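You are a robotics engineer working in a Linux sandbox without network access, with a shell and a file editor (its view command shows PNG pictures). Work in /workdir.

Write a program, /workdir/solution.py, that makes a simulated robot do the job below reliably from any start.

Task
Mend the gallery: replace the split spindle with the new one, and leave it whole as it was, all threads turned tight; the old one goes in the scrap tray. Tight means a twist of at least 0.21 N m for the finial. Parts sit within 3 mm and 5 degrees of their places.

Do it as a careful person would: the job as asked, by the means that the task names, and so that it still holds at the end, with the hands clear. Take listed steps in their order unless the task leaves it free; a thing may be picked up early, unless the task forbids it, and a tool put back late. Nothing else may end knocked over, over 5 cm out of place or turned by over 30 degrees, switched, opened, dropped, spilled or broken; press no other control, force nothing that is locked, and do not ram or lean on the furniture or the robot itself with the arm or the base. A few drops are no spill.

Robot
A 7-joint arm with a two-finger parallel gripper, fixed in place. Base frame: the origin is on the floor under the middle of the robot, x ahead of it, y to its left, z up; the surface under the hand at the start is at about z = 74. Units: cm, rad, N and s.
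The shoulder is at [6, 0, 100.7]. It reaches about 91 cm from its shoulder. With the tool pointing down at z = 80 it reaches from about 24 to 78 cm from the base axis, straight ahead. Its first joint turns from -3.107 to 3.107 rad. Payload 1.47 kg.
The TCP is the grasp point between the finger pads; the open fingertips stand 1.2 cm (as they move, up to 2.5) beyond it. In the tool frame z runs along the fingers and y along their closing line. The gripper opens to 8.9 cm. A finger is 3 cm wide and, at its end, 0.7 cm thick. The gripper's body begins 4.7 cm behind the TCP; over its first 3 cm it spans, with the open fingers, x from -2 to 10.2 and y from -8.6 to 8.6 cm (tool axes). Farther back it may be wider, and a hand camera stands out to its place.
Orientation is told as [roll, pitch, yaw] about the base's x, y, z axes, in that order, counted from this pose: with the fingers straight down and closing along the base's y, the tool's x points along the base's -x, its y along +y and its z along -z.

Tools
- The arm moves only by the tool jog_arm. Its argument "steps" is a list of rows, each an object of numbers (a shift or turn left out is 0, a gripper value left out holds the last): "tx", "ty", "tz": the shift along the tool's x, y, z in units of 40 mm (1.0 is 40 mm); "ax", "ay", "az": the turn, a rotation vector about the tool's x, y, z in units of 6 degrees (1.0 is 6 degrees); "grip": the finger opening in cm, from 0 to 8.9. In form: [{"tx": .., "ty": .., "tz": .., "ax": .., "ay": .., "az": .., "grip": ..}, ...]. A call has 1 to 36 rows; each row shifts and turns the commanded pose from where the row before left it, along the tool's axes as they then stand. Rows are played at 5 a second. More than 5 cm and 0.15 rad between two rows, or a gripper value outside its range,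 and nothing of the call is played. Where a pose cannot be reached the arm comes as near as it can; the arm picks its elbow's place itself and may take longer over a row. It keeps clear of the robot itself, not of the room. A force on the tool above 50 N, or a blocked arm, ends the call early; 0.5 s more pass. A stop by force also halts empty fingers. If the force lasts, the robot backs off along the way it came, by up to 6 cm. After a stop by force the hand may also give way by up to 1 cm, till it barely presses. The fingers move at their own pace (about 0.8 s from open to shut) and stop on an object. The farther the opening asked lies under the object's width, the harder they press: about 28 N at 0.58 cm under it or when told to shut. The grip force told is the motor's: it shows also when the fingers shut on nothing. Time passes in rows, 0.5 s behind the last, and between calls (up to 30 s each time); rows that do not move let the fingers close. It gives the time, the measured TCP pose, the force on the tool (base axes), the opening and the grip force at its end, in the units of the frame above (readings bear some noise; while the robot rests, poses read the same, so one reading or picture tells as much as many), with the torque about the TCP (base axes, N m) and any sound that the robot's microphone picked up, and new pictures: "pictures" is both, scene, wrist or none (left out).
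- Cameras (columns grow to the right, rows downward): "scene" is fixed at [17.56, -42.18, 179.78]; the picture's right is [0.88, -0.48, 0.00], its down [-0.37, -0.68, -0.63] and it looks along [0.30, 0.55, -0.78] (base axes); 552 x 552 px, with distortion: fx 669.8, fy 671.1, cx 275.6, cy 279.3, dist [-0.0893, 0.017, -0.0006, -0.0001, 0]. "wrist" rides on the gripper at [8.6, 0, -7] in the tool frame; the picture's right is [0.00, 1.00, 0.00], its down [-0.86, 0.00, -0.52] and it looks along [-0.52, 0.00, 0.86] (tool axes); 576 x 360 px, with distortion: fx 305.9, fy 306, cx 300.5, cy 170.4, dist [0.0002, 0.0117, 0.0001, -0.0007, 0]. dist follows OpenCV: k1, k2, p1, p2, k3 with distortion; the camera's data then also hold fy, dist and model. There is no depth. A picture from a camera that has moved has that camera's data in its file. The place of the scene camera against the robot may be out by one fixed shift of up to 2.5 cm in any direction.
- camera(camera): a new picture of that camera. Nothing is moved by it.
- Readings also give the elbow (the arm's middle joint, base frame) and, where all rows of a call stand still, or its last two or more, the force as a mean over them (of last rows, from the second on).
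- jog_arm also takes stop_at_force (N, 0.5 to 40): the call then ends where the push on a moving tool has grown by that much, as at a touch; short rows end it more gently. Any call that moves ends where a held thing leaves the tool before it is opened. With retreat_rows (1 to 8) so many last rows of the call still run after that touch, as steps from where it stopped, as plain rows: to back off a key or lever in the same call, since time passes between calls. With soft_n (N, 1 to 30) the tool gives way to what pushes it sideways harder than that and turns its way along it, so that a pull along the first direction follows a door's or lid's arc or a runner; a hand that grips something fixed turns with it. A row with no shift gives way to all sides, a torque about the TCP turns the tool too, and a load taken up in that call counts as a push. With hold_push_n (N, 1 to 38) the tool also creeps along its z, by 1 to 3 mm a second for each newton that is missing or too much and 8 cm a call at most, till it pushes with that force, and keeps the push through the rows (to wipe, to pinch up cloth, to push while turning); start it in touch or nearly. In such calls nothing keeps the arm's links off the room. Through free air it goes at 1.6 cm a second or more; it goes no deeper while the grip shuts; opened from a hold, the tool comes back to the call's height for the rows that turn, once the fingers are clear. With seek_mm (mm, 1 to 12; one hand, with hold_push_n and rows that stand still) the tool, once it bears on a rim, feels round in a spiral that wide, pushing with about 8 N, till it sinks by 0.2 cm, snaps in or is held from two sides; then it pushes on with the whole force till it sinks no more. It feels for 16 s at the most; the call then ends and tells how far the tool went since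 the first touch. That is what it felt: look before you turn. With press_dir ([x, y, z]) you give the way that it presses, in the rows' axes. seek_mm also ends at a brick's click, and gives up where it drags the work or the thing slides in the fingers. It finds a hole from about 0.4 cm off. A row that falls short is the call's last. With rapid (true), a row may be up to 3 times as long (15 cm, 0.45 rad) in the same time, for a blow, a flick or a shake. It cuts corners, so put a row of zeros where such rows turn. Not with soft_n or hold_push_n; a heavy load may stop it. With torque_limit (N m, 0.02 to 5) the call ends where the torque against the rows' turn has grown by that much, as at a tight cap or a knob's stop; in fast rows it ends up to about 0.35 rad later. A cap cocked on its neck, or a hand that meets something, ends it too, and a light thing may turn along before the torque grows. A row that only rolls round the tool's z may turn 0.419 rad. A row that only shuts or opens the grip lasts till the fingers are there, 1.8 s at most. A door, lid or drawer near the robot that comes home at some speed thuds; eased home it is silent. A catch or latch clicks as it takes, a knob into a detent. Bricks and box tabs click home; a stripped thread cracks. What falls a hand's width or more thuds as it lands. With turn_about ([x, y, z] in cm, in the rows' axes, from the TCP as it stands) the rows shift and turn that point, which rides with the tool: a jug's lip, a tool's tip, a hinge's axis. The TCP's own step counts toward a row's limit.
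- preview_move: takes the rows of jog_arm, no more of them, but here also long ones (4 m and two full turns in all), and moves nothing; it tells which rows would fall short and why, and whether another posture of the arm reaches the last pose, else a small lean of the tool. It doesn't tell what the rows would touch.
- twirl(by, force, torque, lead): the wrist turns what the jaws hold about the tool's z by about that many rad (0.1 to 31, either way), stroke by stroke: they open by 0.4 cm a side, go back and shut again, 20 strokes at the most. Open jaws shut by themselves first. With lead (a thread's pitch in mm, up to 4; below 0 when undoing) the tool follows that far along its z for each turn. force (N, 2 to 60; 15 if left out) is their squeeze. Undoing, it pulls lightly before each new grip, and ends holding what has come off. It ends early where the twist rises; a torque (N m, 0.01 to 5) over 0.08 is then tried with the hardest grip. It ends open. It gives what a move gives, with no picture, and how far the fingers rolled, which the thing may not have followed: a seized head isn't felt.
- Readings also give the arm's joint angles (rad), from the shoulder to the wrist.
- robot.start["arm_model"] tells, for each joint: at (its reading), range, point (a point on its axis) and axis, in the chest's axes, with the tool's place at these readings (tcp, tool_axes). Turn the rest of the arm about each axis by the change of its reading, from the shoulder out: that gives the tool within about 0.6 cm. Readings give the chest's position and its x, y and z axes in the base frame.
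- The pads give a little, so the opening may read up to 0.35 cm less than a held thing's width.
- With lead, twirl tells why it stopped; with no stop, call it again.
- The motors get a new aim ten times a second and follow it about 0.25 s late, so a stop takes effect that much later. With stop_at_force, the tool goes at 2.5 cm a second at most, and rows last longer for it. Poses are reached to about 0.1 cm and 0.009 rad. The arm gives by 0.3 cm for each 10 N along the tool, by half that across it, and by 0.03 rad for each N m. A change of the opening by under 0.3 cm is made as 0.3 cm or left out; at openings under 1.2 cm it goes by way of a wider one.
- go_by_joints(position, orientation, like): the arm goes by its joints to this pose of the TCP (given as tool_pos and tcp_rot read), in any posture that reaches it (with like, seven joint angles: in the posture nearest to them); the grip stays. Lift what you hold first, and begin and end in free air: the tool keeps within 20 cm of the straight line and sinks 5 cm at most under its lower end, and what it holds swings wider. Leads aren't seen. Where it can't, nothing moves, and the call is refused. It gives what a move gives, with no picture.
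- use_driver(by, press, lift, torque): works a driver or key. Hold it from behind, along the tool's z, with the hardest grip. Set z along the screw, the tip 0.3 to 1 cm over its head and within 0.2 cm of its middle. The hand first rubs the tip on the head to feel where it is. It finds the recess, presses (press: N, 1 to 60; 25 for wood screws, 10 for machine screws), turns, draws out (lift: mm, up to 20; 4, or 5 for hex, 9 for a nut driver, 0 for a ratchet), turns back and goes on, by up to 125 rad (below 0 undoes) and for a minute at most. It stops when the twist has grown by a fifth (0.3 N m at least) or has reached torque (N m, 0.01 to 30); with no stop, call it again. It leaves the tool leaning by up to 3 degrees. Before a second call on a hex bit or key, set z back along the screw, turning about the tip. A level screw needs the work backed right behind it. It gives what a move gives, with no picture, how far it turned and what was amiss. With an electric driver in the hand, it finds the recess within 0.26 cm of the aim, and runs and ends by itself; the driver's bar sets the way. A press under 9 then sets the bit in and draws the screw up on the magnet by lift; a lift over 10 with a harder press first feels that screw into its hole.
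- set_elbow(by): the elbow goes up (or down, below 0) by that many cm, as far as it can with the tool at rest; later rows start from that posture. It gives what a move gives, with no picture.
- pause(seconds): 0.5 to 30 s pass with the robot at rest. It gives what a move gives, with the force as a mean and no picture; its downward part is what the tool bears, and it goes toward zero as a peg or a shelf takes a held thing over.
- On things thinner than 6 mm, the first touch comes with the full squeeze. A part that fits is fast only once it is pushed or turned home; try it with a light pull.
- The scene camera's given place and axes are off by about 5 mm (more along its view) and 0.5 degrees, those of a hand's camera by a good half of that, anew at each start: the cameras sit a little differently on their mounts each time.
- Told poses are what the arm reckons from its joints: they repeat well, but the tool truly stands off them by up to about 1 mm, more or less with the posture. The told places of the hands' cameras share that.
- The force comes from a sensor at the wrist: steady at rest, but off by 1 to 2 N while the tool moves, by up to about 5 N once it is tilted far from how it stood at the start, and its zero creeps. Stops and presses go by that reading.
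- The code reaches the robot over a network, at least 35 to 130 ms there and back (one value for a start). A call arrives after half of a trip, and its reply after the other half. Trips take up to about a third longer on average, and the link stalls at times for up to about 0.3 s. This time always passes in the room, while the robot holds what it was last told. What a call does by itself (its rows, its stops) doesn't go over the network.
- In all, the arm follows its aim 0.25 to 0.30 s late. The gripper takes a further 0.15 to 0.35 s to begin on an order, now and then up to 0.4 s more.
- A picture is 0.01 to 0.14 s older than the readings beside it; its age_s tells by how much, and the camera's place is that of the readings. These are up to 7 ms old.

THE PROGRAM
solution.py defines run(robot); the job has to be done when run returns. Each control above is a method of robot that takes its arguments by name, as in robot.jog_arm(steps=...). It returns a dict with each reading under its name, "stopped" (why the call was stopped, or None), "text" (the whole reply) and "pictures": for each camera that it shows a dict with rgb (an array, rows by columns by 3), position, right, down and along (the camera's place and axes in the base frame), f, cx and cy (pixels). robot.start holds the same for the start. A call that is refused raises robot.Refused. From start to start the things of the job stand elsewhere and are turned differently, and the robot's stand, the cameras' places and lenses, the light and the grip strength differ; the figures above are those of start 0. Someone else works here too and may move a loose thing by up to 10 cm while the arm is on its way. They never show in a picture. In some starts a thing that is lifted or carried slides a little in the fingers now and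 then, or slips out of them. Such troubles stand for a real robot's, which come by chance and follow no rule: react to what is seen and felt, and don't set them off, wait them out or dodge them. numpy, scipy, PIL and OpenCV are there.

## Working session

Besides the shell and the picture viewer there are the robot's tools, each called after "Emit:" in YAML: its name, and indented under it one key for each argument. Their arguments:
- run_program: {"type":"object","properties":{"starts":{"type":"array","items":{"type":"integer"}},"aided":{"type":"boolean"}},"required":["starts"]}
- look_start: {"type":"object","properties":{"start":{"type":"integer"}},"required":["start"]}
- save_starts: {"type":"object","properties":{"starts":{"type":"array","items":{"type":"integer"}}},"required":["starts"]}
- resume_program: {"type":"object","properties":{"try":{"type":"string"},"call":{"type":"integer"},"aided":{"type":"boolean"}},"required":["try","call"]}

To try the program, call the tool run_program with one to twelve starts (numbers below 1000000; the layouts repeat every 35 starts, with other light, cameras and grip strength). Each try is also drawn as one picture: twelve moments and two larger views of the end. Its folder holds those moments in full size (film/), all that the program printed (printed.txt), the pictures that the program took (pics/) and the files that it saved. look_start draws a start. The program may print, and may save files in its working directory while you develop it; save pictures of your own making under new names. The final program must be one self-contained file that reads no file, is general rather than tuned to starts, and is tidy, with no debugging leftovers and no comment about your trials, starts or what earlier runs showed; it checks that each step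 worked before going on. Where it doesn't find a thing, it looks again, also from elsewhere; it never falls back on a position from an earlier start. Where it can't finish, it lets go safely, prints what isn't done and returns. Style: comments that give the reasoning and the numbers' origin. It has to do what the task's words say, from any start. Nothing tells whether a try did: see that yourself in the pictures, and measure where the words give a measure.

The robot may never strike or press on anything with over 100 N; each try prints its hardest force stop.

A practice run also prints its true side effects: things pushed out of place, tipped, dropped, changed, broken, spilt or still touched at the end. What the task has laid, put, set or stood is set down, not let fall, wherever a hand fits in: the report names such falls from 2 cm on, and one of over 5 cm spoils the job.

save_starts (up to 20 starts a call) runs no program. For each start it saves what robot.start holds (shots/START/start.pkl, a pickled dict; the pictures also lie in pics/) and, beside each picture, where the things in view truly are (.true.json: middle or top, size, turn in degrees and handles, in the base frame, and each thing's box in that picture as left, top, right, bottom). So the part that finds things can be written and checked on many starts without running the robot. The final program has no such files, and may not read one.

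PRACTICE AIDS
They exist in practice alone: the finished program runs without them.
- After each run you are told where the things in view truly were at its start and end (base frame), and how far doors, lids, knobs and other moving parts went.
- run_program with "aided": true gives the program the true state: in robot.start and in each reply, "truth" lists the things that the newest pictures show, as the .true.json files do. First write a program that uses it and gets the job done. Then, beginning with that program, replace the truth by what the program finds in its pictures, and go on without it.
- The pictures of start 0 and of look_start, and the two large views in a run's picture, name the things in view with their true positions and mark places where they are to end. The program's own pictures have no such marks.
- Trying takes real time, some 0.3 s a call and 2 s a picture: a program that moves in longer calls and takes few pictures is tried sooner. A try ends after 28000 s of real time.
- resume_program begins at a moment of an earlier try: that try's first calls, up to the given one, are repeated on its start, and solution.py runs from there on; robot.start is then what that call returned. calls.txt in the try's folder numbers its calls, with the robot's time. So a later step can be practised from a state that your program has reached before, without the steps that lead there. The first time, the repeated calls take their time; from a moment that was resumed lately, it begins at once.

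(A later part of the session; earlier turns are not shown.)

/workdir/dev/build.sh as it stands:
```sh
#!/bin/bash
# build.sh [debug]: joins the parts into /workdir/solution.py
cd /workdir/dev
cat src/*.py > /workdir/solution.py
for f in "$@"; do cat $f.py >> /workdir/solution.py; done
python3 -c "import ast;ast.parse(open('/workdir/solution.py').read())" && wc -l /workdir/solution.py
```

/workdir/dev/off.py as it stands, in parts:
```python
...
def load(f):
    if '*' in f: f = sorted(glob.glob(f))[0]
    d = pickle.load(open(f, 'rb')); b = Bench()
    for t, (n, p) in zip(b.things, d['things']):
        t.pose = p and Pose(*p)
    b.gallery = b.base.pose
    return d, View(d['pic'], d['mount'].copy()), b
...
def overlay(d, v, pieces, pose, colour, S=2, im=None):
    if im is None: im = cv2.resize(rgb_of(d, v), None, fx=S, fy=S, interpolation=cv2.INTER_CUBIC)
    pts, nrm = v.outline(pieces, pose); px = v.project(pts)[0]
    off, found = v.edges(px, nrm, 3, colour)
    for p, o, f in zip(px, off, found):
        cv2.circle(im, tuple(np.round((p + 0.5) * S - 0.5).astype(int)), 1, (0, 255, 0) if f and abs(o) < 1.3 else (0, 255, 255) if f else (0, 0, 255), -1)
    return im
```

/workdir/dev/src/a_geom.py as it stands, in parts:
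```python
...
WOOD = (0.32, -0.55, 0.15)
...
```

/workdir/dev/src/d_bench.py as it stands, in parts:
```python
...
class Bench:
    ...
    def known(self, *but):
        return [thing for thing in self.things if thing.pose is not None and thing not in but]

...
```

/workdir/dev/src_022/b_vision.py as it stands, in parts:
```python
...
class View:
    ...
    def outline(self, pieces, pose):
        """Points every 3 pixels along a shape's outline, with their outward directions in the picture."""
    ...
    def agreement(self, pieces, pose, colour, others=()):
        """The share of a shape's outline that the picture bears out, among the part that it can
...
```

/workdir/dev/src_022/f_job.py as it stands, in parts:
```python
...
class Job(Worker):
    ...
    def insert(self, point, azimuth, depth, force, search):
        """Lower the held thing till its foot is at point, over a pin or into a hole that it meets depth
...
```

```bash
cd /workdir/dev; cat src/e_hand.py
```

```text
# ---------------------------------------------------------------- looking, moving and holding

HOVER = 5.5   # over a grasp; the fingertips then clear the tallest part by more than 1 cm


class Worker:
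    """The arm at the bench: it finds things, moves clear of them, takes them and sets them down."""

    def __init__(self, robot):
        self.robot, self.arm, self.bench = robot, Arm(robot), Bench()
        self.mount = np.zeros(6)
        self.held = None   # the thing in the fingers
        self.hold = None   # its pose in the tool's frame

    # -- moving

    def room(self, poses, gap, *but):
        """The least distance that the hand and its load keep from other things in these poses."""
        if self.bench.gallery is None:
            return 99
        hand = np.vstack([pose @ hand_points(gap) for pose in poses])
        load = hand[:1]
        if self.held and self.held not in but:
            points = np.vstack([np.linspace(piece, piece[::-1], 7).reshape(-1, 3) if len(piece) == 8
                                else piece[::4] for piece in self.held.pieces])
            load = np.vstack([pose @ self.hold @ points for pose in poses])
        if min(hand[:, 2].min() - 0.1, load[:, 2].min() + 0.3) < self.bench.gallery.p[2]:
            return -1
        return self.bench.room(np.vstack([hand, load]), self.held, *but)

    def fits(self, poses, gap, *but, margin=0.2):
        return all(map(self.arm.reaches, poses)) and self.room(poses, gap, *but) > margin

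    def over(self, pose, height=HOVER):
        return self.arm.drawn_in(pose + height * UP)

    def go(self, goal, gap=None):
        """Go up, across and down to the goal, no higher than it takes to pass everything by 1.5 cm."""
        arm = self.arm
        for _ in range(2):
            start = arm.aim = arm.aim if arm.miss(arm.aim) < 0.3 else arm.pose
            width = max(arm.gap, gap or 0)
            wanted = min(1.5, self.room([start], width) - 0.1, self.room([goal], width) - 0.1)
            for height in max(start.p[2], goal.p[2]) + np.arange(0, 24, 2.0):
                corners = [start, self.over(start, height - start.p[2]), self.over(goal, height - goal.p[2]), goal]
                path = [arm.drawn_in(pose) for a, b in zip(corners, corners[1:])
                        if distance(a.p, b.p) + distance(a.R, b.R) > 0.01
                        for pose in arm.line(a, b, 2.5 if self.held else 4.0) + [b]] or [goal]
                if self.room(path, width) >= wanted:
                    break
            arrived = arm.follow(path, grip=gap)
            self.check_grip()
            if arrived:
                return
            if arm.reading["stopped"]:
                arm.move(self.over(arm.aim, 4))
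                raise Mishap("the hand met something on its way")
            self.rise()
            arm.unwind()
        raise Mishap("the arm could not reach a pose")

    def rise(self):
        """Straight up to where the hand can turn freely over everything."""
        self.arm.move(self.over(self.arm.aim, max(0, 100 - self.arm.aim.p[2])))

    def sink(self, goal, force, past=0.5):
        """Go straight down at 1 cm/s till a touch; gives the height over the goal at which it ended."""
        self.arm.move(goal + -past * UP, step=0.2, stop_at_force=force)
        self.check_grip()
        return self.arm.pose.p[2] - goal.p[2]

    def lift(self, height, force=None):
        """Draw the held thing straight up out of its seat. With a force it is a test: where that force
        does not free the thing, the hand comes back down and the answer is False."""
        start, thing = self.arm.aim, self.held
        for limit in [force] if force else [7, 12]:   # the pads slip from about 14 N on
            free = self.arm.move(start + height * UP, step=0.4, stop_at_force=limit)
            self.check_grip()
            if free:
                self.bench.free(thing, start @ self.hold)
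                return True
        self.arm.move(start, step=0.3, stop_at_force=10)
        if force:
            return False
        self.let_go()
        raise Mishap(f"the {thing.name} does not come free")

    # -- looking

    def picture(self):
        self.arm.rest()
        self.check_grip()
        if self.held:
            self.held.pose = self.arm.pose @ self.hold
        view = View(self.robot.camera(camera="wrist")["pictures"]["wrist"], self.mount)
        if self.bench.gallery is not None:
            self.bench.chart(view)
        return view

    def look_at(self, point, span, azimuth=None, lean=LOOK_DOWN):
        """A picture of the point from about that far off, from the nearest pose that the arm can take."""
        azimuth = self.arm.outward(point) if azimuth is None else azimuth
        changes = itertools.product((0, 0.35, -0.35, 0.7, -0.7, 1.2, -1.2),
                                    (0, 0.15, -0.15, 0.3, -0.3, 0.45, -0.54, 0.6), (1, 1.25, 0.85))
        for swing, tip, scale in sorted(changes, key=lambda c: abs(c[0]) + 1.5 * abs(c[1]) + abs(c[2] - 1)):
            R = hand_axes(azimuth + swing, lean + tip)
            pose = Pose(point - R @ (CAMERA + span * scale * CAMERA_ALONG), R)
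            if self.fits([pose], OPEN, margin=2):
                self.go(pose, None if self.held else OPEN)
                break
        return self.picture()

    def spot(self, view, thing, centre=None, radius=22):
        """Look for a loose thing in this view, where it last was or else round centre; True if it is there."""
        bench = self.bench
        riders = [other for other in bench.things if other.holder is thing]
        others = bench.known(thing, *riders)
        centre = bench.on_table(thing.pose.p if centre is None else centre)

        def tried(guess):
            pose = fit([(view, thing.pieces)], guess, ON_TABLE, thing.colour)
            if bench.room(pose @ [thing.middle], thing, *riders) <= 0:   # it has taken another's outline
                return 0, pose
            return view.agreement(thing.pieces, pose, thing.colour, others) or 0, pose

        found = [tried(thing.pose)] if thing.pose is not None else []
        if not found or found[0][0] < 0.9:
            patch = DARK_WOOD if thing in (bench.capping, *bench.finials) else thing.colour
            found += [tried(guess) for rest in thing.rests
                      for _, guess in likely_places(view, patch, rest, centre, radius, others)]
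        score, pose = max(found, key=lambda pair: pair[0], default=(0, None))
        if score < 0.8:
            return False
        thing.pose = pose
        for rider in riders:
            rider.pose = pose + SPARE_SEAT * UP
        return True

    def look_down_on(self, thing):
        middle = thing.pose @ thing.middle
        if thing not in self.bench.planks:
            return self.look_at(middle, 19 + 0.8 * np.ptp(np.vstack(thing.pieces)[:, 1]))
        broadside = thing.pose.yaw + np.pi / 2   # a plank fits the picture only across it
        if abs(wrap(broadside - self.arm.outward(middle))) > np.pi / 2:
            broadside += np.pi
        return self.look_at(middle, 26, broadside)

    def find(self, thing):
        """Find a loose thing and measure it from close above; failing that, search the whole bench.
        Gives the last view."""
        gallery = self.bench.gallery
        sweep = [gallery @ (x, y, 0) for y in (-12, 6) for x in (0, -26, 26)] \
            + [gallery @ (x, -8, 0) for x in (-45, 48)]
        if thing.pose is not None:
            sweep = [None, thing.pose.p] + sorted(sweep, key=lambda point: distance(point, thing.pose.p))
        for point in sweep:
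            if point is None or self.spot(self.look_at(point, 38), thing, point, 40):
                for _ in range(3):
                    before, view = thing.pose.p, self.look_down_on(thing)
                    if not self.spot(view, thing):
                        break
                    if distance(before, thing.pose.p) < 2:
                        return view
        raise Mishap(f"the {thing.name} is not to be seen on the table")

    def stays(self, thing):
        """Whether a loose thing, seen from right over it, is still where it was found."""
        before = thing.pose
        if not self.spot(self.picture(), thing, radius=12):
            return False
        shift = before.inv() @ thing.pose.p
        if thing in self.bench.planks and abs(shift[0]) < 1.5 and abs(shift[1]) < 0.5:
            thing.pose = before   # from here its ends hardly show, so the earlier measure is the better
        return distance(before.p, thing.pose.p) < 0.5

    def review(self):
        """Find all loose things anew, since one that has been moved may be in the way."""
        for thing in self.bench.known(self.held):
            if thing not in self.bench.fitted and not thing.holder:
                with contextlib.suppress(Mishap):
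                    self.find(thing)

    # -- holding

    def take(self, thing, grasps):
        """Grip the thing by the first of grasps() that fits. A loose thing is found first, by its own
        outline or its holder's, and seen again from right over it."""
        arm, gap = self.arm, thing.width + 1.8
        mark = None if thing in self.bench.fitted else thing.holder or thing
        for _ in range(4):
            if mark:
                self.find(mark)
            grasp = next((pose for pose in grasps() if self.fits([pose, self.over(pose)], gap, thing)
                          and arm.reaches(pose + 2.2 * UP)), None)
            if grasp is None:
                raise Mishap(f"the hand cannot get at the {thing.name}")
            self.go(self.over(grasp), gap)
            before = thing.pose.p
            if not mark or self.stays(mark):
                break
        else:
            raise Mishap(f"the {thing.name} does not stay where it was seen")
        grasp += thing.pose.p - before
        arm.settle(self.over(grasp, 3))
        if not arm.move(grasp, step=0.5, stop_at_force=5) and distance(arm.pose.p, grasp.p) > 0.3:
            arm.move(self.over(grasp))
            raise Mishap(f"the fingers met something over the {thing.name}")
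        arm.rest()
        hold = grasp.inv() @ thing.pose + (arm.pose.inv() @ grasp).p * [1, 0, 1]   # the pads centre it along y
        arm.grip(0)
        if abs(arm.gap - thing.width) > 0.35:   # as much as the pads give
            arm.grip(gap)
            arm.move(self.over(grasp))
            if not mark or self.stays(mark):
                self.bench.free(thing, thing.pose)
            raise Mishap(f"the fingers did not close on the {thing.name}")
        self.held, self.hold = thing, hold

    def grasps_lying(self, thing, height, leans):
        """Grasps across a turned part that lies on its side, at this height of its axis and with the
        hand leaning in over its top end. The pads' lowest corner keeps 0.25 cm off the table."""
        point, upward = thing.pose @ (0, 0, height), bearing(thing.pose.R[:, 2])
        for lean in rad(leans):
            R, side = hand_axes(upward + np.pi * (lean > 0), lean), np.sign(lean)
            inward = np.array([side, 0, -1])
            inward = inward * (point[2] - self.bench.gallery.p[2] - 0.25) / (R @ inward)[2]
            yield Pose(point - R @ ((-1.5 * side, 0, TIPS) + inward), R)

    def check_grip(self):
        """Raise a Mishap if the held thing has left the fingers."""
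        thing = self.held
        if thing and self.arm.opening == 0 and self.arm.gap < 0.6 * thing.width:
            self.held = None
            self.bench.leave(thing, self.arm.pose @ self.hold)
            raise Mishap(f"the {thing.name} has slipped out of the fingers")

    def held_lean(self):
        """The lean of the hand at which the held thing is upright."""
        axis = self.hold.R[:, 2]
        return np.arctan2(axis[0], -axis[2])

    def hand_for(self, point, azimuth):
        """The hand's pose that has the held thing upright with its foot at this point."""
        R = hand_axes(azimuth, self.held_lean())
        return Pose(point - R @ self.hold.p, R)

    def hands_to_lay(self, point, azimuths):
        """The hand's poses that lay the held thing on its side at this point, the flattest first."""
        points = self.hold @ np.vstack(self.held.pieces)
        leans = rad([-36, -14, -5, 5, 30, 38, 46])
        for lean in sorted(leans, key=lambda lean: abs(np.cos(lean - self.held_lean()))):
            for azimuth in azimuths:
                R = hand_axes(azimuth, lean)
                load = points @ R.T
                yield Pose(point - np.r_[(load.min(0) + load.max(0))[:2] / 2, load[:, 2].min()], R)

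    def set_down(self, hand):
        """From over this pose, lower the held thing till it bears, and let go."""
        thing = self.held
        force = 5 if thing in self.bench.planks else 2.5   # 2 N on one end levels a plank in the fingers
        if not self.arm.move(hand + 1.5 * UP, step=0.5, stop_at_force=force + 0.5):
            self.check_grip()
            self.arm.move(self.over(hand))
            raise Mishap(f"something lies where the {thing.name} was to be put down")
        self.sink(hand, force, past=1.5)
        self.let_go()

    def let_go(self):
        thing, self.held = self.held, None
        self.bench.leave(thing, self.arm.pose @ self.hold)
        self.arm.grip(thing.width + 1.6)
        self.arm.move(self.over(self.arm.aim), step=2.0)
```

```bash
cd /workdir/dev; cat src/f_job.py
```

```text
# ---------------------------------------------------------------- the job

OVER_PLANK = 2.65     # TCP over a plank's underside: the fingertips end 0.2 above that
TIGHT = 0.21          # N m, as the task asks
SWINGS = np.array([0, 0.4, -0.4, 0.8, -0.8, 1.2, -1.2, 1.6, -1.6, 2.1, -2.1, 2.5, -2.5])   # azimuths to try

# Offsets (along the hand's azimuth, across it) at which to try a socket, nearest first. It takes a
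# spindle that comes within 0.2 cm, and a spindle can tip in the fingers only along the azimuth.
AROUND = sorted(((0.22 * (i + j / 2), 0.19 * j) for i in range(-5, 6) for j in (-1, 0, 1)),
                key=lambda offset: np.hypot(offset[0], offset[1] * (1 + 5 * max(abs(offset[0]) - 0.1, 0))))


class Thread:
    """The hand at work on a finial, with a count of the turns that the finial stands off its seat.
    Beyond the reach of an upright hand, a leaning one swings round the stud in shorter strokes."""

    def __init__(self, worker, finial, turns):
        self.worker, self.arm, self.seat, self.turns = worker, worker.arm, worker.bench.seat(finial), turns
        self.middle = self.arm.outward(self.seat.p)
        for lean, half in ((0, 2.5), (20, 1.1), (24, 1.05), (28, 1.0), (32, 0.8), (36, 0.6)):
            self.lean, self.least, self.most = rad(lean), self.middle - half, self.middle + half
            # The deeper the grip, the more twist it passes on; the fingertips keep 0.3 over the capping.
            self.depth = TIPS + 1.5 * np.tan(self.lean) - (BALL - 0.3) / np.cos(self.lean)
            if all(self.arm.reaches(self.hand(azimuth, 0) + rise * UP)
                   for azimuth in (self.least, self.middle, self.most) for rise in (0, 3.5)):
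                return
        raise Stuck("a finial is out of the arm's reach")

    @property
    def azimuth(self):
        return self.middle + wrap(hand_angles(self.arm.aim)[0] - self.middle)

    def hand(self, azimuth, turns=None):
        rise = PITCH * np.clip(self.turns if turns is None else turns, 0, THREAD_TURNS)
        return hand_at(self.seat @ (0, 0, BALL + rise), azimuth, self.lean, self.depth)

    def swing(self, end, step=None, **options):
        """Swing the hand to this azimuth, along the thread if it grips; False if it was stopped."""
        start, step = self.azimuth, step or (0.13 if self.lean else 0.4)   # just under the limits for a row
        rate = (self.arm.opening == 0) / (2 * np.pi)
        azimuths = np.linspace(start, end, max(int(np.ceil(abs(end - start) / step)), 1) + 1)[1:]
        free = self.arm.follow([self.hand(a, self.turns + rate * (a - start)) for a in azimuths], **options)
        self.turns += rate * (self.azimuth - start)
        return free

    def open_to(self, azimuth):
        self.arm.grip(FINIAL_WIDTH + 1)
        self.swing(azimuth)

    def shut(self):
        self.arm.grip(0)
        self.worker.check_grip()

    def tighten(self):
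        """Turn till the pads slip, which they do at about 0.3 N m, and give the twist then measured. It
        swells and falls as they ride over the finial's twelve facets; the finial has borne the peak."""
        turns = self.turns
        for shift in (0.17, 0.34):   # a third of a facet each, for a fresh bite
            self.open_to(self.most - shift)
            self.shut()
            self.swing(self.most - 1.0, 0.1)
        self.open_to(self.most)
        zero = np.mean([self.arm.rest()[1][2] for _ in range(3)])
        self.shut()
        twists = [0, 0]   # the second highest counts, so that no single reading decides
        while sorted(twists)[-2] < 0.28 and self.azimuth > self.most - 1.1:   # two facets
            self.swing(self.azimuth - 0.025)
            twists.append(self.arm.reading["moment"][2] - zero)
        self.turns = turns - 0.4
        return sorted(twists)[-2]


class Job(Worker):
    """The steps. Each one can be begun again from whatever state a Mishap has left."""

    # -- finding the gallery

    @property
    def across(self):
        """The azimuth across the gallery, away from the robot."""
        return self.bench.gallery.yaw + np.pi / 2

    @property
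    def along(self):
        """The azimuth along the gallery, the way that is nearer to outward."""
        gallery = self.bench.gallery
        return gallery.yaw + np.pi * (gallery.R[:, 0] @ heading(self.arm.outward(gallery.p)) < 0)

    def first_views(self):
        """The start's pictures, then views from high up all round."""
        yield from (View(picture, np.zeros(6)) for picture in self.robot.start["pictures"].values())
        for azimuth in (0, 0.6, -0.6, 1.2, -1.2):
            self.arm.move(hand_at(self.arm.shoulder * [1, 1, 0] + 48 * heading(azimuth) + 114 * UP,
                                  azimuth, LOOK_DOWN))
            yield self.picture()

    def gallery_guesses(self, view, centre, radius):
        capping = Rest((34.8, 4.0, FINIAL_SEAT), np.pi)
        for _, pose in likely_places(view, DARK_WOOD, capping, centre, radius, count=2):
            away = pose.R[:, 1] @ heading(self.arm.outward(pose.p)) > 0
            yield pose if away else pose @ Pose(R=turn(UP * np.pi))

    def find_gallery(self):
        bench = self.bench
        for first in self.first_views():
            for guess in self.gallery_guesses(first, np.array([30.0, 0, 74.0]), 90):   # the table is at about 74
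                view = self.look_at(guess @ (0, -5, 0), 44, guess.yaw + np.pi / 2)
                for pose in self.gallery_guesses(view, guess.p, 35):
                    pose = fit([(view, bench.assembly())], pose, ANY_HEIGHT, WOOD, reach=1.5)
                    if (view.agreement(bench.assembly(), pose, WOOD) or 0) > 0.5:
                        bench.set_gallery(pose)
                        bench.chart(view)
                        return view
        raise Stuck("the gallery is not to be seen")

    def survey(self):
        """Measure the gallery from several sides. The same fit finds how the wrist camera really sits
        on the hand, as its error turns with the hand while the gallery stays put."""
        bench = self.bench
        self.mount[:] = 0
        self.rise()
        self.arm.unwind()
        views = [self.find_gallery()]
        for place, span, swing, lean in (((24, -4, 0), 38, 0, 31), ((-22, -2, 0), 38, 0, 38), ((0, -1, 9), 24, 0, 31),
                                         ((6, 0, 9), 24, 90, 0), ((-6, 0, 9), 24, -90, 0)):
            views.append(self.look_at(bench.gallery @ place, span, self.across + rad(swing), rad(lean)))
        sights = [(view, bench.assembly()) for view in views]
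        bench.set_gallery(fit(sights, bench.gallery, ANY_HEIGHT, WOOD, calibrate=True))
        if np.median([view.agreement(pieces, bench.gallery, WOOD) or 0 for view, pieces in sights]) < 0.75:
            raise Mishap("the gallery does not look as expected")
        # Pictures from above give the height to some 0.5 cm only, so it is felt on the capping.
        touch = hand_at(bench.gallery @ (0, 0, FINIAL_SEAT), self.along, beyond=TIPS)
        self.go(touch + 2 * UP, 0)
        height = self.sink(touch, 2, past=1.2)
        felt = self.arm.reading["stopped"]
        self.arm.move(touch + 2 * UP)
        if not felt or height > 1.2:
            raise Mishap("the gallery is not where it was seen")
        bench.set_gallery(fit(sights, bench.gallery + height * UP, ON_TABLE, WOOD, calibrate=True))
        for thing in (bench.tray, bench.block):
            if not any([self.spot(view, thing, bench.gallery.p, 55) for view in views[:3]]):
                self.find(thing)

    # -- taking parts off

    def parking_places(self, thing):
        """Places on bare table in front of the gallery, the best first, that leave room for parts to come."""
        bench, booked = self.bench, []
        # Wished place and margin. The planks lie in two lanes with finger room between them; what
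        # could roll keeps well away from the table's edge.
        wishes = {bench.rail: ((6, -10.5, 0), (1.5, 3)), bench.capping: ((6, -18, 0), (1.5, 3)),
                  bench.finials[0]: ((29, -11, 0), (4, 5.5)), bench.finials[1]: ((-17, -11, 0), (4, 5.5))}
        wishes.setdefault(thing, ((-20, -12, 0), (6, 6)))
        for other, (wish, margin) in wishes.items():
            if other is thing or other in bench.fitted:
                places = bench.free_places(other, margin, booked)
                places = bench.gallery @ places[np.argsort(np.linalg.norm((places - wish) * [1, 1.5, 1], axis=1))]
                if other is thing:
                    return places[:200]
                booked += [(other, Pose(place, bench.gallery.R)) for place in places[:1]]

    def park(self):
        """Set the held thing down: upright if it can stand and the hand can do that, else on its side
        and across the line from the robot, where the hand can lean in over either end."""
        thing, outward = self.held, self.arm.outward
        places = self.parking_places(thing)
        if thing in self.bench.planks:
            hands = (self.hand_for(place, self.along) for place in places)
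        else:
            hands = (hand for place in places for hand in self.hands_to_lay(place, outward(place) + rad([90, -90])))
        if thing in self.bench.finials:
            hands = itertools.chain((self.hand_for(place, azimuth)
                                     for place in places for azimuth in outward(place) + SWINGS), hands)
        hand = next((hand for hand in hands if self.fits([hand + 0.1 * UP, self.over(hand)], thing.width + 2)), None)
        if hand is None:
            raise Mishap(f"there is no room to put the {thing.name} down")
        self.go(self.over(hand))
        self.set_down(hand)

    def unscrew(self, finial):
        """Ends with the finial in the fingers, clear of its stud."""
        thread = Thread(self, finial, 0.0)
        self.take(finial, lambda: [thread.hand(thread.least)])
        while thread.turns < 2 * THREAD_TURNS:
            thread.swing(thread.most)
            if thread.turns > THREAD_TURNS + 0.2 and self.lift(1.8, force=5):
                return
            thread.open_to(thread.least)
            thread.shut()
        self.let_go()
        raise Stuck("a finial does not come off its stud")

    def pick_up_plank(self, plank):
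        def grasps():
            azimuths = sorted(plank.pose.yaw + rad([0, 180]), key=lambda azimuth: abs(wrap(azimuth - self.along)))
            return [hand_at(plank.pose.p + OVER_PLANK * UP, azimuth) for azimuth in azimuths]

        self.take(plank, grasps)
        self.lift(STUD_TOP + 0.8 - self.bench.seats[plank].p[2] if plank in self.bench.fitted else 1.5)

    def remove(self, thing):
        if thing in self.bench.fitted:
            (self.pick_up_plank if thing in self.bench.planks else self.unscrew)(thing)
            self.park()
        else:
            self.find(thing)

    # -- spindles

    def pick_out_split(self):
        """The split spindle is the weathered, grey one."""
        bench = self.bench
        view = self.look_at(bench.gallery @ (0, -1, 5), 26, self.across, rad(15))
        axis = [[(0, 0, z) for z in np.linspace(3, 7, 12)]]
        greys = [view.at(view.mask(GREY), spindle.pose @ axis).mean() for spindle in bench.spindles]
        if max(greys) < 0.4:
            raise Mishap("no spindle looks split")
        split = bench.split = bench.spindles[int(np.argmax(greys))]
        split.name, split.colour, split.width, split.rests = "split spindle", GREY, 1.56, bench.spare.rests
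        bench.seats[bench.spare] = bench.seats[split]

    def pick_up_spindle(self, spindle, leans, leans_lying):
        def grasps():
            if not spindle.upright:
                return self.grasps_lying(spindle, COLLAR, leans_lying)
            collar = spindle.pose @ (0, 0, COLLAR)
            azimuths = self.arm.outward(collar) + SWINGS[:5] if spindle.holder else [self.across]
            return (hand_at(collar, azimuth, rad(lean)) for lean in leans for azimuth in azimuths)

        self.take(spindle, grasps)
        self.lift(2.6)   # its foot stands 1.6 deep

    def scrapped(self):
        """Find the tray, and tell whether the split spindle lies in it. That covers some 9 cm2."""
        view = self.find(self.bench.tray)
        x, y = np.mgrid[-5:5:0.25, -7:7:0.25]
        grey = view.at(view.mask(GREY), self.bench.tray.pose @ np.dstack([x, y, np.full(x.shape, 1.2)]))
        return not self.held and grey.sum() * 0.25 ** 2 > 3

    def scrap(self):
        bench, tray = self.bench, self.bench.tray
        if not bench.split:
            self.pick_out_split()
        if not self.scrapped() or bench.split in bench.fitted:
            if not self.held:   # taken leaning back, it can be laid nearly flat
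                self.pick_up_spindle(bench.split, (-14, -7, 0, 10, 20), (5, -5, 30, -30, 46))
            hands = self.hands_to_lay(tray.pose @ (0, 0, TRAY_FLOOR), tray.pose.yaw + rad([90, -90, 0, 180]))
            hand = next((hand for hand in hands
                         if self.fits([hand + 0.4 * UP, self.over(hand)], 3.2, bench.split)), None)
            if hand is None:
                raise Mishap("the hand cannot get into the scrap tray")
            self.go(self.over(hand))
            if not self.stays(tray):
                raise Mishap("the scrap tray is not where it was")
            self.set_down(hand)
            if not self.scrapped():
                raise Mishap("the split spindle does not lie in the scrap tray")
        bench.split.pose = None

    def sound(self, rim, force):
        """The pose at which the held thing meets the rim of its seat, put right for a slide in the
        fingers: the height is felt 0.8 cm to the side, where it cannot go in. That also levels a plank."""
        aside = rim + 0.8 * rim.R[:, 1]
        self.go(self.over(aside, 2.5))
        slid = self.sink(aside, force, past=1.5)
        felt = self.arm.reading["stopped"]
        self.arm.move(aside + (slid + 0.4 if felt else 3) * UP, step=0.5)
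        if not felt:
            raise Mishap(f"the {self.held.name} does not meet its seat")
        return rim + slid * UP

    def fit_spare(self):
        arm, spare, depth = self.arm, self.bench.spare, BASE_TOP - SPINDLE_SEAT
        self.pick_up_spindle(spare, range(0, 60, 3), (-38, -32, 5, -5))
        hands = (self.hand_for(self.bench.seat(spare).p, azimuth) for azimuth in self.across + SWINGS[:7] / 2)
        hand = next((hand for hand in hands if self.fits([hand, hand + 3 * UP], 3.2, spare)), None)
        if hand is None:
            raise Mishap("the new spindle has to be gripped another way")
        rim, azimuth = self.sound(hand + depth * UP, 3), hand_angles(hand)[0]
        for x, y in AROUND:
            place = rim + x * heading(azimuth) + y * rim.R[:, 1]
            arm.settle(place + 0.4 * UP)
            height = self.sink(place + -depth * UP, 3)
            if height < depth - 0.5:
                self.let_go()
                if height > 0.2:   # it was askew in the fingers; now it stands, and can be taken straight
                    raise Mishap("the new spindle jams in its socket")
                return
            arm.move(place + 0.4 * UP, step=0.5)
        self.lift(2.5)
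        raise Mishap("the new spindle does not go into its socket")

    # -- putting parts on

    def put_on(self, plank):
        """The holes take the studs only from 0.1 cm off, so the plank is stirred in small circles as it
        comes down on them. That finds both from 0.3 cm off, before one end can sink alone."""
        arm, bench = self.arm, self.bench
        depth = STUD_TOP - bench.seats[plank].p[2]
        self.pick_up_plank(plank)
        for offset in (0, 0.4, -0.4):
            rim = self.sound(self.hand_for(bench.seat(plank) @ (offset, 0, depth), self.along), 6)
            arm.settle(rim + 0.4 * UP)
            circles = [rim + 0.17 * heading(angle) + -0.02 * angle * UP for angle in rad(np.arange(1, 31) * 36)]
            arm.follow(circles + [rim + -0.6 * UP], stop_at_force=14)
            *shift, drop = arm.pose.p - rim.p   # the studs have drawn it to its true place
            if drop < -0.3 and self.sink(rim + (*shift, -depth), 6) < 0.3:
                return self.let_go()
            self.lift(rim.p[2] + 2.5 - arm.aim.p[2])
        raise Mishap(f"the {plank.name} does not go onto the studs")

    def screw_on(self, finial):
        thread = Thread(self, finial, THREAD_TURNS)

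        def grasps():
            if not finial.upright:
                return self.grasps_lying(finial, BALL, (52, 46, -35, -28, 5, -5))
            ball = finial.pose @ (0, 0, BALL)
            return (hand_at(ball, azimuth, thread.lean, thread.depth) for azimuth in self.arm.outward(ball) + SWINGS)

        if finial in self.bench.fitted:   # only from the thread's start can the turns be counted
            self.unscrew(finial)
        else:
            self.take(finial, grasps)
            self.lift(1.5)
        if abs(self.held_lean() - thread.lean) > 0.1:
            raise Mishap("the finial has to be stood up first")
        for offset in (0, 0.6, -0.6):   # the seek finds the stud from 0.4 cm off
            top = self.hand_for(thread.seat.p + (STUD_TOP - FINIAL_SEAT) * UP + offset * heading(thread.most),
                                thread.most)
            self.go(self.over(top, 2.5))
            self.sink(top, 3, past=1.5)
            if self.arm.seek():
                break
            self.lift(top.p[2] + 2.5 - self.arm.aim.p[2])
        else:
            raise Mishap("the finial does not go onto its stud")
        while thread.turns > -3:
            thread.open_to(thread.most)   # the first time, that lets it stand straight on the stud
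            thread.shut()
            free = thread.swing(thread.least, torque_limit=0.15)
            if thread.turns < (-0.05 if free else 0.3) and thread.tighten() > TIGHT + 0.02:   # the reading's noise
                return self.let_go()
        self.let_go()
        raise Mishap("the finial does not get tight")

    def inspect(self):
        """A last look from the front, which also leaves the hand well clear."""
        bench = self.bench
        view = self.look_at(bench.gallery @ (0, 0, 6), 32, self.across, rad(55))
        for thing in (bench.capping, *bench.finials):
            if (view.agreement(thing.pieces, thing.pose, WOOD, bench.known(thing)) or 0) < 0.5:
                raise Mishap(f"the {thing.name} is not seen in its place")

    # -- the whole

    def attempt(self, step, *things):
        """Do a step; after a Mishap put down what is held, look again and begin the step anew."""
        for count in range(7):
            try:
                if count > 1:
                    self.review()
                if self.held and (self.held is not self.bench.split or count > 3):
                    self.park()
                return step(*things)
            except (Mishap, self.robot.Refused) as mishap:
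                reason = str(mishap)
                print(f"Mishap: {reason}.")
        raise Stuck(reason)

    def withdraw(self):
        """Put down what is held, for want of a better place right below, and rise."""
        with contextlib.suppress(Mishap, self.robot.Refused):
            if self.held:
                self.park()
        with contextlib.suppress(Mishap, self.robot.Refused):
            if self.held:
                self.sink(Pose(self.bench.on_table(self.arm.aim.p), self.arm.aim.R), 3)
                self.let_go()
        self.rise()

    def do(self):
        bench = self.bench
        steps = [("find the gallery", self.survey),
                 *[(f"take off the {name}", self.remove, thing) for name, thing in (
                     ("first finial", bench.finials[0]), ("second finial", bench.finials[1]),
                     ("capping", bench.capping), ("top rail", bench.rail))],
                 ("put the split spindle in the scrap tray", self.scrap),
                 ("fit the new spindle", self.fit_spare),
                 ("put on the top rail", self.put_on, bench.rail),
                 ("put on the capping", self.put_on, bench.capping),
                 ("screw on the first finial", self.screw_on, bench.finials[0]),
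                 ("screw on the second finial", self.screw_on, bench.finials[1]),
                 ("see the gallery whole", self.inspect)]
        for index, (name, step, *things) in enumerate(steps):
            try:
                self.attempt(step, *things)
            except Stuck as reason:
                self.withdraw()
                # A split spindle that is out but not in the tray is no reason to leave the gallery in pieces.
                goes_on = step == self.scrap and bench.split and bench.split not in bench.fitted
                undone = [name] if goes_on else [later[0] for later in steps[index:]]
                print(f"Not done, as {reason}: {'; '.join(undone)}.")
                if not goes_on:
                    return


def run(robot):
    Job(robot).do()
```

```bash
cd /workdir/dev; cat debug.py; cat summ.py; cat off.py; cat vm.py; cat exp_head.py; cat exp1.py; ls /workdir/runs/027_start6 | head -80
```

```text
# ================= development logging only =================
import pickle, traceback, time as _time
np.set_printoptions(precision=2, suppress=True, linewidth=200)
_LOG = open('log.txt', 'w')
def _log(*a, show=False):
    s = ' '.join(f'{x:.3f}' if isinstance(x, float) else str(x) for x in a)
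    _LOG.write(s + '\n'); _LOG.flush()
    if show: print(s)
class _Spy:
    def __init__(s, robot):
        s.rb = robot; s.start = robot.start; s.Refused = robot.Refused; s.job = None; s.n = 0; s.k = 0
        s.truth = robot.start.get('truth', []); s.t = 0; s.last = None; s.seen = {}
    def __getattr__(s, name):
        f = getattr(s.rb, name)
        def call(**k):
            r = f(**k); s.n += 1; s.truth = r.get('truth', []); j = s.job
            if 't' in r:
                s.t = r['t']
                extra = [l[:200] for l in r['text'].split('\n') if l.split(':')[0] not in ('t','tool_pos','tcp_rot','ft_force','moment','finger_gap','grip_force','joint angles','elbow','chest position','chest axes','pictures','mean force') and not l.startswith('joints allow')]
                _log(f'  #{s.n}', name, len(k.get('steps', [])), {a: b for a, b in k.items() if a not in ('steps', 'pictures', 'position', 'orientation', 'like')} or '', r['t'], r['tool_pos'], 'F', r['ft_force'], 'M', r['moment'], 'gap', r['finger_gap'], r['grip_force'], 'q', np.round(r['joint angles'], 1).tolist(), extra or '')
                if extra and not any('changed by as much' in e or 'torque grew' in e or 'it sank' in e for e in extra): _log('TEXT', s.n, r['t'], extra, show=True)
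                s.watch(Pose(r['tool_pos'], Rotation.from_euler('xyz', r['tcp_rot']).as_matrix() @ FINGERS_DOWN))
            if name == 'camera':
                tag = '_'.join(x.name for x in traceback.extract_stack()[:-1] if x.name not in ('run', 'do', 'picture', 'call', 'wrapped', '<module>', 'look_at', '<lambda>', 'main', 'attempt', '_run_module_as_main', '_run_code', 'run_path', '_run_module_code'))[-40:]
                pickle.dump(dict(tag=tag, n=s.n, pic=r['pictures'][k['camera']], truth=s.truth, mount=j.mount.copy(), tool=(j.arm.pose.p, j.arm.pose.R), gap=j.arm.gap,
                                 held=j.held and j.held.name, hold=j.held and (j.hold.p, j.hold.R), things=[(t.name, t.pose and (t.pose.p, t.pose.R)) for t in j.bench.things]), open(f'v{s.k:03d}_{tag}.pkl', 'wb'))
                _log(f'  #{s.n} picture v{s.k:03d}_{tag}'); s.k += 1
                s.watch(j.arm.pose)
            return r
        return call
    def near(s, name, p):
        names = {'new spindle': 'spindle'}
        c = [t for t in s.truth if t['name'] == names.get(name, name) and 'centre' in t]
        return min(c, key=lambda t: distance(t['centre'], p)) if c else None
    def watch(s, tool):
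        j = s.job
        if j.held:
            mid = np.vstack(j.held.pieces); mid = (mid.min(0) + mid.max(0)) / 2
            t = s.near(j.held.name, tool @ (j.hold @ mid))
            if t:
                e = tool.inv() @ t['centre'] - j.hold @ mid; tilt = np.degrees(np.arccos(np.clip((tool @ j.hold).R[2, 2], -1, 1)))
                now = np.r_[e, (t['tilt'] - tilt) / 12]
                if s.last is None or abs(now - s.last).max() > 0.2:
                    _log('HAND', s.n, s.t, j.held.name, 'off', e, 'tilt', t['tilt'], round(tilt), show=False); s.last = now
        else: s.last = None
        for t in s.truth:
            if t['name'] in ('spindle block', 'scrap tray') and 'centre' in t:
                old = s.seen.get(t['name'])
                if old and distance(old, t['centre']) > 0.4: _log('MOVED', s.n, s.t, t['name'], old, t['centre'], t['yaw'], show=True)
                s.seen[t['name']] = t['centre']
def _wrap(cls, name, after=None):
    f = getattr(cls, name)
    def wrapped(self, *a, **k):
        _log('>', name, *[x.name for x in a if isinstance(x, Thing)], self.robot.n, self.robot.t)
        r = f(self, *a, **k)
        if after: after(self, r, *a, **k)
        return r
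    setattr(cls, name, wrapped)
def _spotted(self, ok, view, thing, *a, **k):
    if not ok: return _log('SPOT', thing.name, 'not seen')
    mid = np.vstack(thing.pieces); mid = thing.pose @ ((mid.min(0) + mid.max(0)) / 2); t = self.robot.near(thing.name, mid)
    e = mid - t['centre'] if t else np.zeros(3)
    _log('SPOT', thing.name, mid, 'err', e if t else None, 'yaw', round(np.degrees(thing.pose.yaw), 1), t and (t['yaw'], t['tilt']), 'agree', view.agreement(thing.pieces, thing.pose, thing.colour, self.bench.known(thing)), show=False)
def _truth_held(j):
    t = j.held and j.robot.near(j.held.name, j.arm.pose.p)
    return t and (t['centre'], t['yaw'], t['tilt'])
def _surveyed(self, r):
    g = self.bench.gallery
    _log('GALLERY', g.p, round(np.degrees(g.yaw), 2), 'mount', self.mount[:3], np.degrees(self.mount[3:]))
def _minit(self, text):
    Exception.__init__(self, text); spy = _SPY[0]; j = spy.job
    _log('MISHAP', spy.n, spy.t, text, j.arm.pose.p)
    _log('TRUTH', [(t['name'], t['centre'], t['yaw'], t['tilt']) for t in spy.truth if t['name'] in ('finial', 'capping', 'top rail', 'spindle', 'split spindle') and 'centre' in t])
Mishap.__init__ = _minit
_SPY = []
_wrap(Worker, 'spot', _spotted)
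_wrap(Worker, 'sink', lambda self, r, *a, **k: _log('SINK', float(r), _truth_held(self)))
_wrap(Job, 'sound', lambda self, r, rim, force: _log('SOUND', float(r.p[2] - rim.p[2])))
_wrap(Job, 'survey', _surveyed)
_wrap(Job, 'scrapped', lambda self, r: _log('SCRAPPED', r))
_wrap(Worker, 'take', lambda self, r, *a: _log('GRIPPED', self.held.name, round(np.degrees(self.held_lean())), _truth_held(self)))
_seek = Arm.seek
def _seek2(self):
    p, t = self.pose.p, self.reading['t']; r = _seek(self); _log('SEEK', r, self.pose.p - p, round(self.reading['t'] - t), _truth_held(self.robot.job)); return r
Arm.seek = _seek2
_tighten = Thread.tighten
def _tighten2(self):
    turns = self.turns; y0 = _truth_held(self.worker); r = _tighten(self); y1 = _truth_held(self.worker)
    _log('TWIST', float(r), float(turns), y0 and y0[1], y1 and y1[1]); return r
Thread.tighten = _tighten2
for _n in ('unscrew', 'park', 'remove', 'scrap', 'fit_spare', 'put_on', 'screw_on', 'inspect'): _wrap(Job, _n)
for _n in ('find', 'let_go', 'lift', 'review'): _wrap(Worker, _n)
_init = Worker.__init__
def _init2(self, robot):
    _init(self, robot); robot.job = self
Worker.__init__ = _init2
_run = run
def run(robot):
    spy = _Spy(robot); _SPY.append(spy); import os; _log('CWD', os.getcwd())
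    try: _run(spy)
    except Exception as e:
        _log(traceback.format_exc()); print('FAILED', spy.n, spy.t, repr(e), [x.name for x in traceback.extract_tb(e.__traceback__)][-5:])
        try: spy.camera(camera='wrist'); spy.camera(camera='scene')
        except Exception: pass
    _log('cpu', round(_time.process_time()))
import sys,re,glob,os
for d in sorted(glob.glob(f'/workdir/runs/{sys.argv[1]}_start*'),key=lambda s:int(s.split('start')[1])):
    L=open(d+'/log.txt').read().split('\n'); out=[]; step=''; base=None; last=''; sub=''
    for l in L:
        w=l.split(); m=[float(x) for x in re.findall(r'-?\d+\.?\d*',l)]
        if l.startswith('> ') and w[1] in('remove','scrap','fit_spare','put_on','screw_on'): step=w[1]
        if l.startswith('> ') and w[1] not in ('sink','spot'): sub=w[1]
        if l.startswith('  #'): last=l
        if l.startswith('SOUND'): out.append(f'{step[:3]}:s{m[0]:.2f}')
        if l.startswith('SINK') and sub!='park' and step in ('fit_spare','put_on'): out.append(f'{m[0]:.2f}')
        if l.startswith('SEEK'): out.append(f'seek{"" if "True" in l else "FAIL"}({m[0]:.1f},{m[1]:.1f},{m[2]:.1f})')
        if l.startswith('TWIST'): out.append(f'T{m[0]:.2f}@{m[1]:.2f}' + (f'/{m[2]:.0f}>{m[3]:.0f}' if len(m)>3 else ''))
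        if l.startswith('GRIPPED'): base=None
        if l.startswith('HAND'):
            v=m[2:]
            if base is not None and (max(abs(a-b) for a,b in zip(v[:3],base[:3]))>0.4 or abs(v[3]-v[4]-base[3]+base[4])>2.5) and (max(map(abs,v[:3]))>0.35 or abs(v[3]-v[4])>2.5) and sub != 'let_go': out.append(f'\n    [HAND {step}/{sub} #{m[0]:.0f} {w[3]} {v[0]:.2f} {v[1]:.2f} {v[2]:.2f} tilt {v[3]:.0f}/{v[4]:.0f}]')
            base=v
        if l.startswith('SPOT') and 'err [' in l and max(abs(m[3]),abs(m[4]))>0.8: out.append('\n    '+l[:130])
        if l.startswith(('MISHAP','MOVED','TEXT','FAILED','DROP')): out.append('\n    '+l[:150])
    print(d.split('_')[-1],' '.join(out))
import sys, pickle, glob
sys.path.insert(0, '/workdir')
from solution import *
np.set_printoptions(precision=2, suppress=True, linewidth=200)
def load(f):
    if '*' in f: f = sorted(glob.glob(f))[0]
    d = pickle.load(open(f, 'rb')); b = Bench()
    for t, (n, p) in zip(b.things, d['things']):
        t.pose = p and Pose(*p)
    b.gallery = b.base.pose
    return d, View(d['pic'], d['mount'].copy()), b
def rgb_of(d, v):
    return cv2.undistort(np.asarray(d['pic']['rgb'], np.uint8), v.K, np.array(d['pic'].get('dist', [0] * 5), float))[..., ::-1].copy()
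def overlay(d, v, pieces, pose, colour, S=2, im=None):
    if im is None: im = cv2.resize(rgb_of(d, v), None, fx=S, fy=S, interpolation=cv2.INTER_CUBIC)
    pts, nrm = v.outline(pieces, pose); px = v.project(pts)[0]
    off, found = v.edges(px, nrm, 3, colour)
    for p, o, f in zip(px, off, found):
        cv2.circle(im, tuple(np.round((p + 0.5) * S - 0.5).astype(int)), 1, (0, 255, 0) if f and abs(o) < 1.3 else (0, 255, 255) if f else (0, 0, 255), -1)
    return im
import sys,pickle,cv2,numpy as np
def vm(files,cols,scale,out='/tmp/m.png'):
    ims=[]
    for f in files:
        d=pickle.load(open(f,'rb')); im=np.asarray(d['pic']['rgb'])[...,::-1].astype(np.uint8)
        s=min(576/im.shape[1],360/im.shape[0]); im=cv2.resize(im,None,fx=s,fy=s)
        c=np.zeros((360,576,3),np.uint8); c[:im.shape[0],:im.shape[1]]=im
        c=cv2.resize(c,None,fx=scale,fy=scale,interpolation=cv2.INTER_CUBIC)
        p=f.split('/'); cv2.putText(c,p[-2][-9:]+' '+p[-1][:4]+' '+p[-1][-22:-4],(4,14),0,0.45,(0,255,255),1); ims.append(c)
    while len(ims)%cols: ims.append(ims[0]*0)
    cv2.imwrite(out,np.vstack([np.hstack(ims[i:i+cols]) for i in range(0,len(ims),cols)]))
if __name__=='__main__': vm(sys.argv[3:],int(sys.argv[1]),float(sys.argv[2]))
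np.set_printoptions(precision=2, suppress=True, linewidth=200)
def yaw_of(robot, arm):
    r = robot.camera(camera='wrist')
    t = min([t for t in r['truth'] if t['name'] == 'finial'], key=lambda t: distance(t['centre'], arm.pose.p))
    return t['yaw'], t['centre'][2]
def mkarm(robot):
    import pickle
    st = pickle.load(open('/workdir/shots/12/start.pkl', 'rb'))
    for k in ('arm_model',):
        robot.start.setdefault(k, st[k])
    return Arm(robot)
def run(robot):
    arm = mkarm(robot); arm.opening = 0
    robot.camera(camera='wrist')
    def tr():
        t = min([t for t in arm.reading['truth'] if t['name'] == 'spindle'], key=lambda t: distance(t['centre'], arm.pose.p)); return t['centre'], t['tilt']
    az, lean = hand_angles(arm.pose); out = []
    for mode in ('wiggle', 'soft', 'circle'):
        for x, y in [(0, 0), (0, 0.15), (0, -0.15), (0.15, 0), (-0.15, 0.1), (0, 0.27), (0.1, -0.27), (0.27, 0), (-0.27, 0)]:
            p = hand_at(np.array([47.92 + x, 31.02 + y, 82.86]), az, lean)
            arm.settle(p + 0.4 * UP); t0 = tr()
            if mode == 'soft':
                arm.move(p + -2.0 * UP, step=0.08, stop_at_force=7, soft_n=1.5)
            else:
                angles = rad(np.arange(1, 33) * 45)
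                ok = arm.follow([p + 0.17 * np.sin(a) * p.R[:, 1] + (mode == 'circle') * 0.17 * np.cos(a) * heading(az) + (0.05 - 0.025 * a) * UP for a in angles] + [p + -0.7 * UP], stop_at_force=7)
                sh = arm.pose.p - p.p
                if sh[2] < -0.4: arm.move(p + (sh[0], sh[1], -2.0), step=0.2, stop_at_force=6)
            print(mode, x, y, t0, '->', round(arm.pose.p[2] - 81.26, 2), tr(), np.degrees(hand_angles(arm.pose)).round(1))
            arm.aim = hand_at(arm.pose.p, az, lean)
            if not arm.move(hand_at(np.r_[arm.pose.p[:2], 83.3], az, lean), step=0.3, stop_at_force=10): print('stuck'); return
calls.txt
film
film.png
log.txt
pics
printed.txt
solution.py
v000_survey_find_gallery.pkl
v001_survey.pkl
v002_survey.pkl
v003_survey.pkl
v004_survey.pkl
v005_survey.pkl
v006_scrap_pick_out_split.pkl
v007_scrap_scrapped_find_look_down_on.pkl
v008_scrap_stays.pkl
v009_scrap_scrapped_find_look_down_on.pkl
v010_e_pick_up_spindle_take_find_look_down_on.pkl
v011_fit_spare_pick_up_spindle_take_stays.pkl
v012__on_pick_up_plank_take_find_look_down_on.pkl
v013_put_on_pick_up_plank_take_stays.pkl
v014__on_pick_up_plank_take_find_look_down_on.pkl
v015_put_on_pick_up_plank_take_stays.pkl
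v016_screw_on_take_find_look_down_on.pkl
v017_screw_on_take_stays.pkl
v018_screw_on_take_find_look_down_on.pkl
v019_screw_on_take_stays.pkl
v020_inspect.pkl
v021_inspect.pkl
v022_review_find_look_down_on.pkl
v023_review_find_look_down_on.pkl
v024_inspect.pkl
v025_review_find_look_down_on.pkl
v026_review_find_look_down_on.pkl
v027_inspect.pkl
v028_review_find_look_down_on.pkl
v029_review_find_look_down_on.pkl
v030_inspect.pkl
v031_review_find_look_down_on.pkl
v032_review_find_look_down_on.pkl
v033_inspect.pkl
v034_review_find_look_down_on.pkl
v035_review_find_look_down_on.pkl
v036_inspect.pkl
```

```bash
cd /workdir/dev; ./build.sh; cat > /tmp/t1.py <<'E'
import sys; sys.path.insert(0,'/workdir/dev')
from off import *
ims=[]
for s in (6,11,13,20,22,25,27,30):
    d,v,b=load(f'/workdir/runs/027_start{s}/v*_inspect.pkl')
    im=None; out=[]
    for t in (b.capping,*b.finials):
        im=overlay(d,v,t.pieces,t.pose,WOOD,S=2,im=im)
        pts,n=v.outline(t.pieces,t.pose)
        out.append((len(pts),v.agreement(t.pieces,t.pose,WOOD,b.known(t))))
    print(s,out); ims.append(im)
cv2.imwrite('/tmp/m.png',cv2.resize(np.vstack([np.hstack(ims[:2]),np.hstack(ims[2:4])]),None,fx=0.8,fy=0.8))
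E
python3 /tmp/t1.py
```

```text
1310 /workdir/solution.py
6 [(285, np.float64(0.9911504424778761)), (47, None), (46, None)]
11 [(282, np.float64(0.9772727272727273)), (46, None), (47, np.float64(0.9333333333333333))]
13 [(277, np.float64(0.9689922480620154)), (45, None), (46, np.float64(0.9545454545454546))]
20 [(280, np.float64(0.9763779527559056)), (45, None), (46, None)]
22 [(281, np.float64(0.9534883720930233)), (47, None), (46, np.float64(0.9565217391304348))]
25 [(271, np.float64(0.9763779527559056)), (46, None), (44, np.float64(0.9565217391304348))]
27 [(277, np.float64(0.9692307692307692)), (46, None), (46, np.float64(0.9565217391304348))]
30 [(279, np.float64(0.9838709677419355)), (47, None), (47, None)]
```

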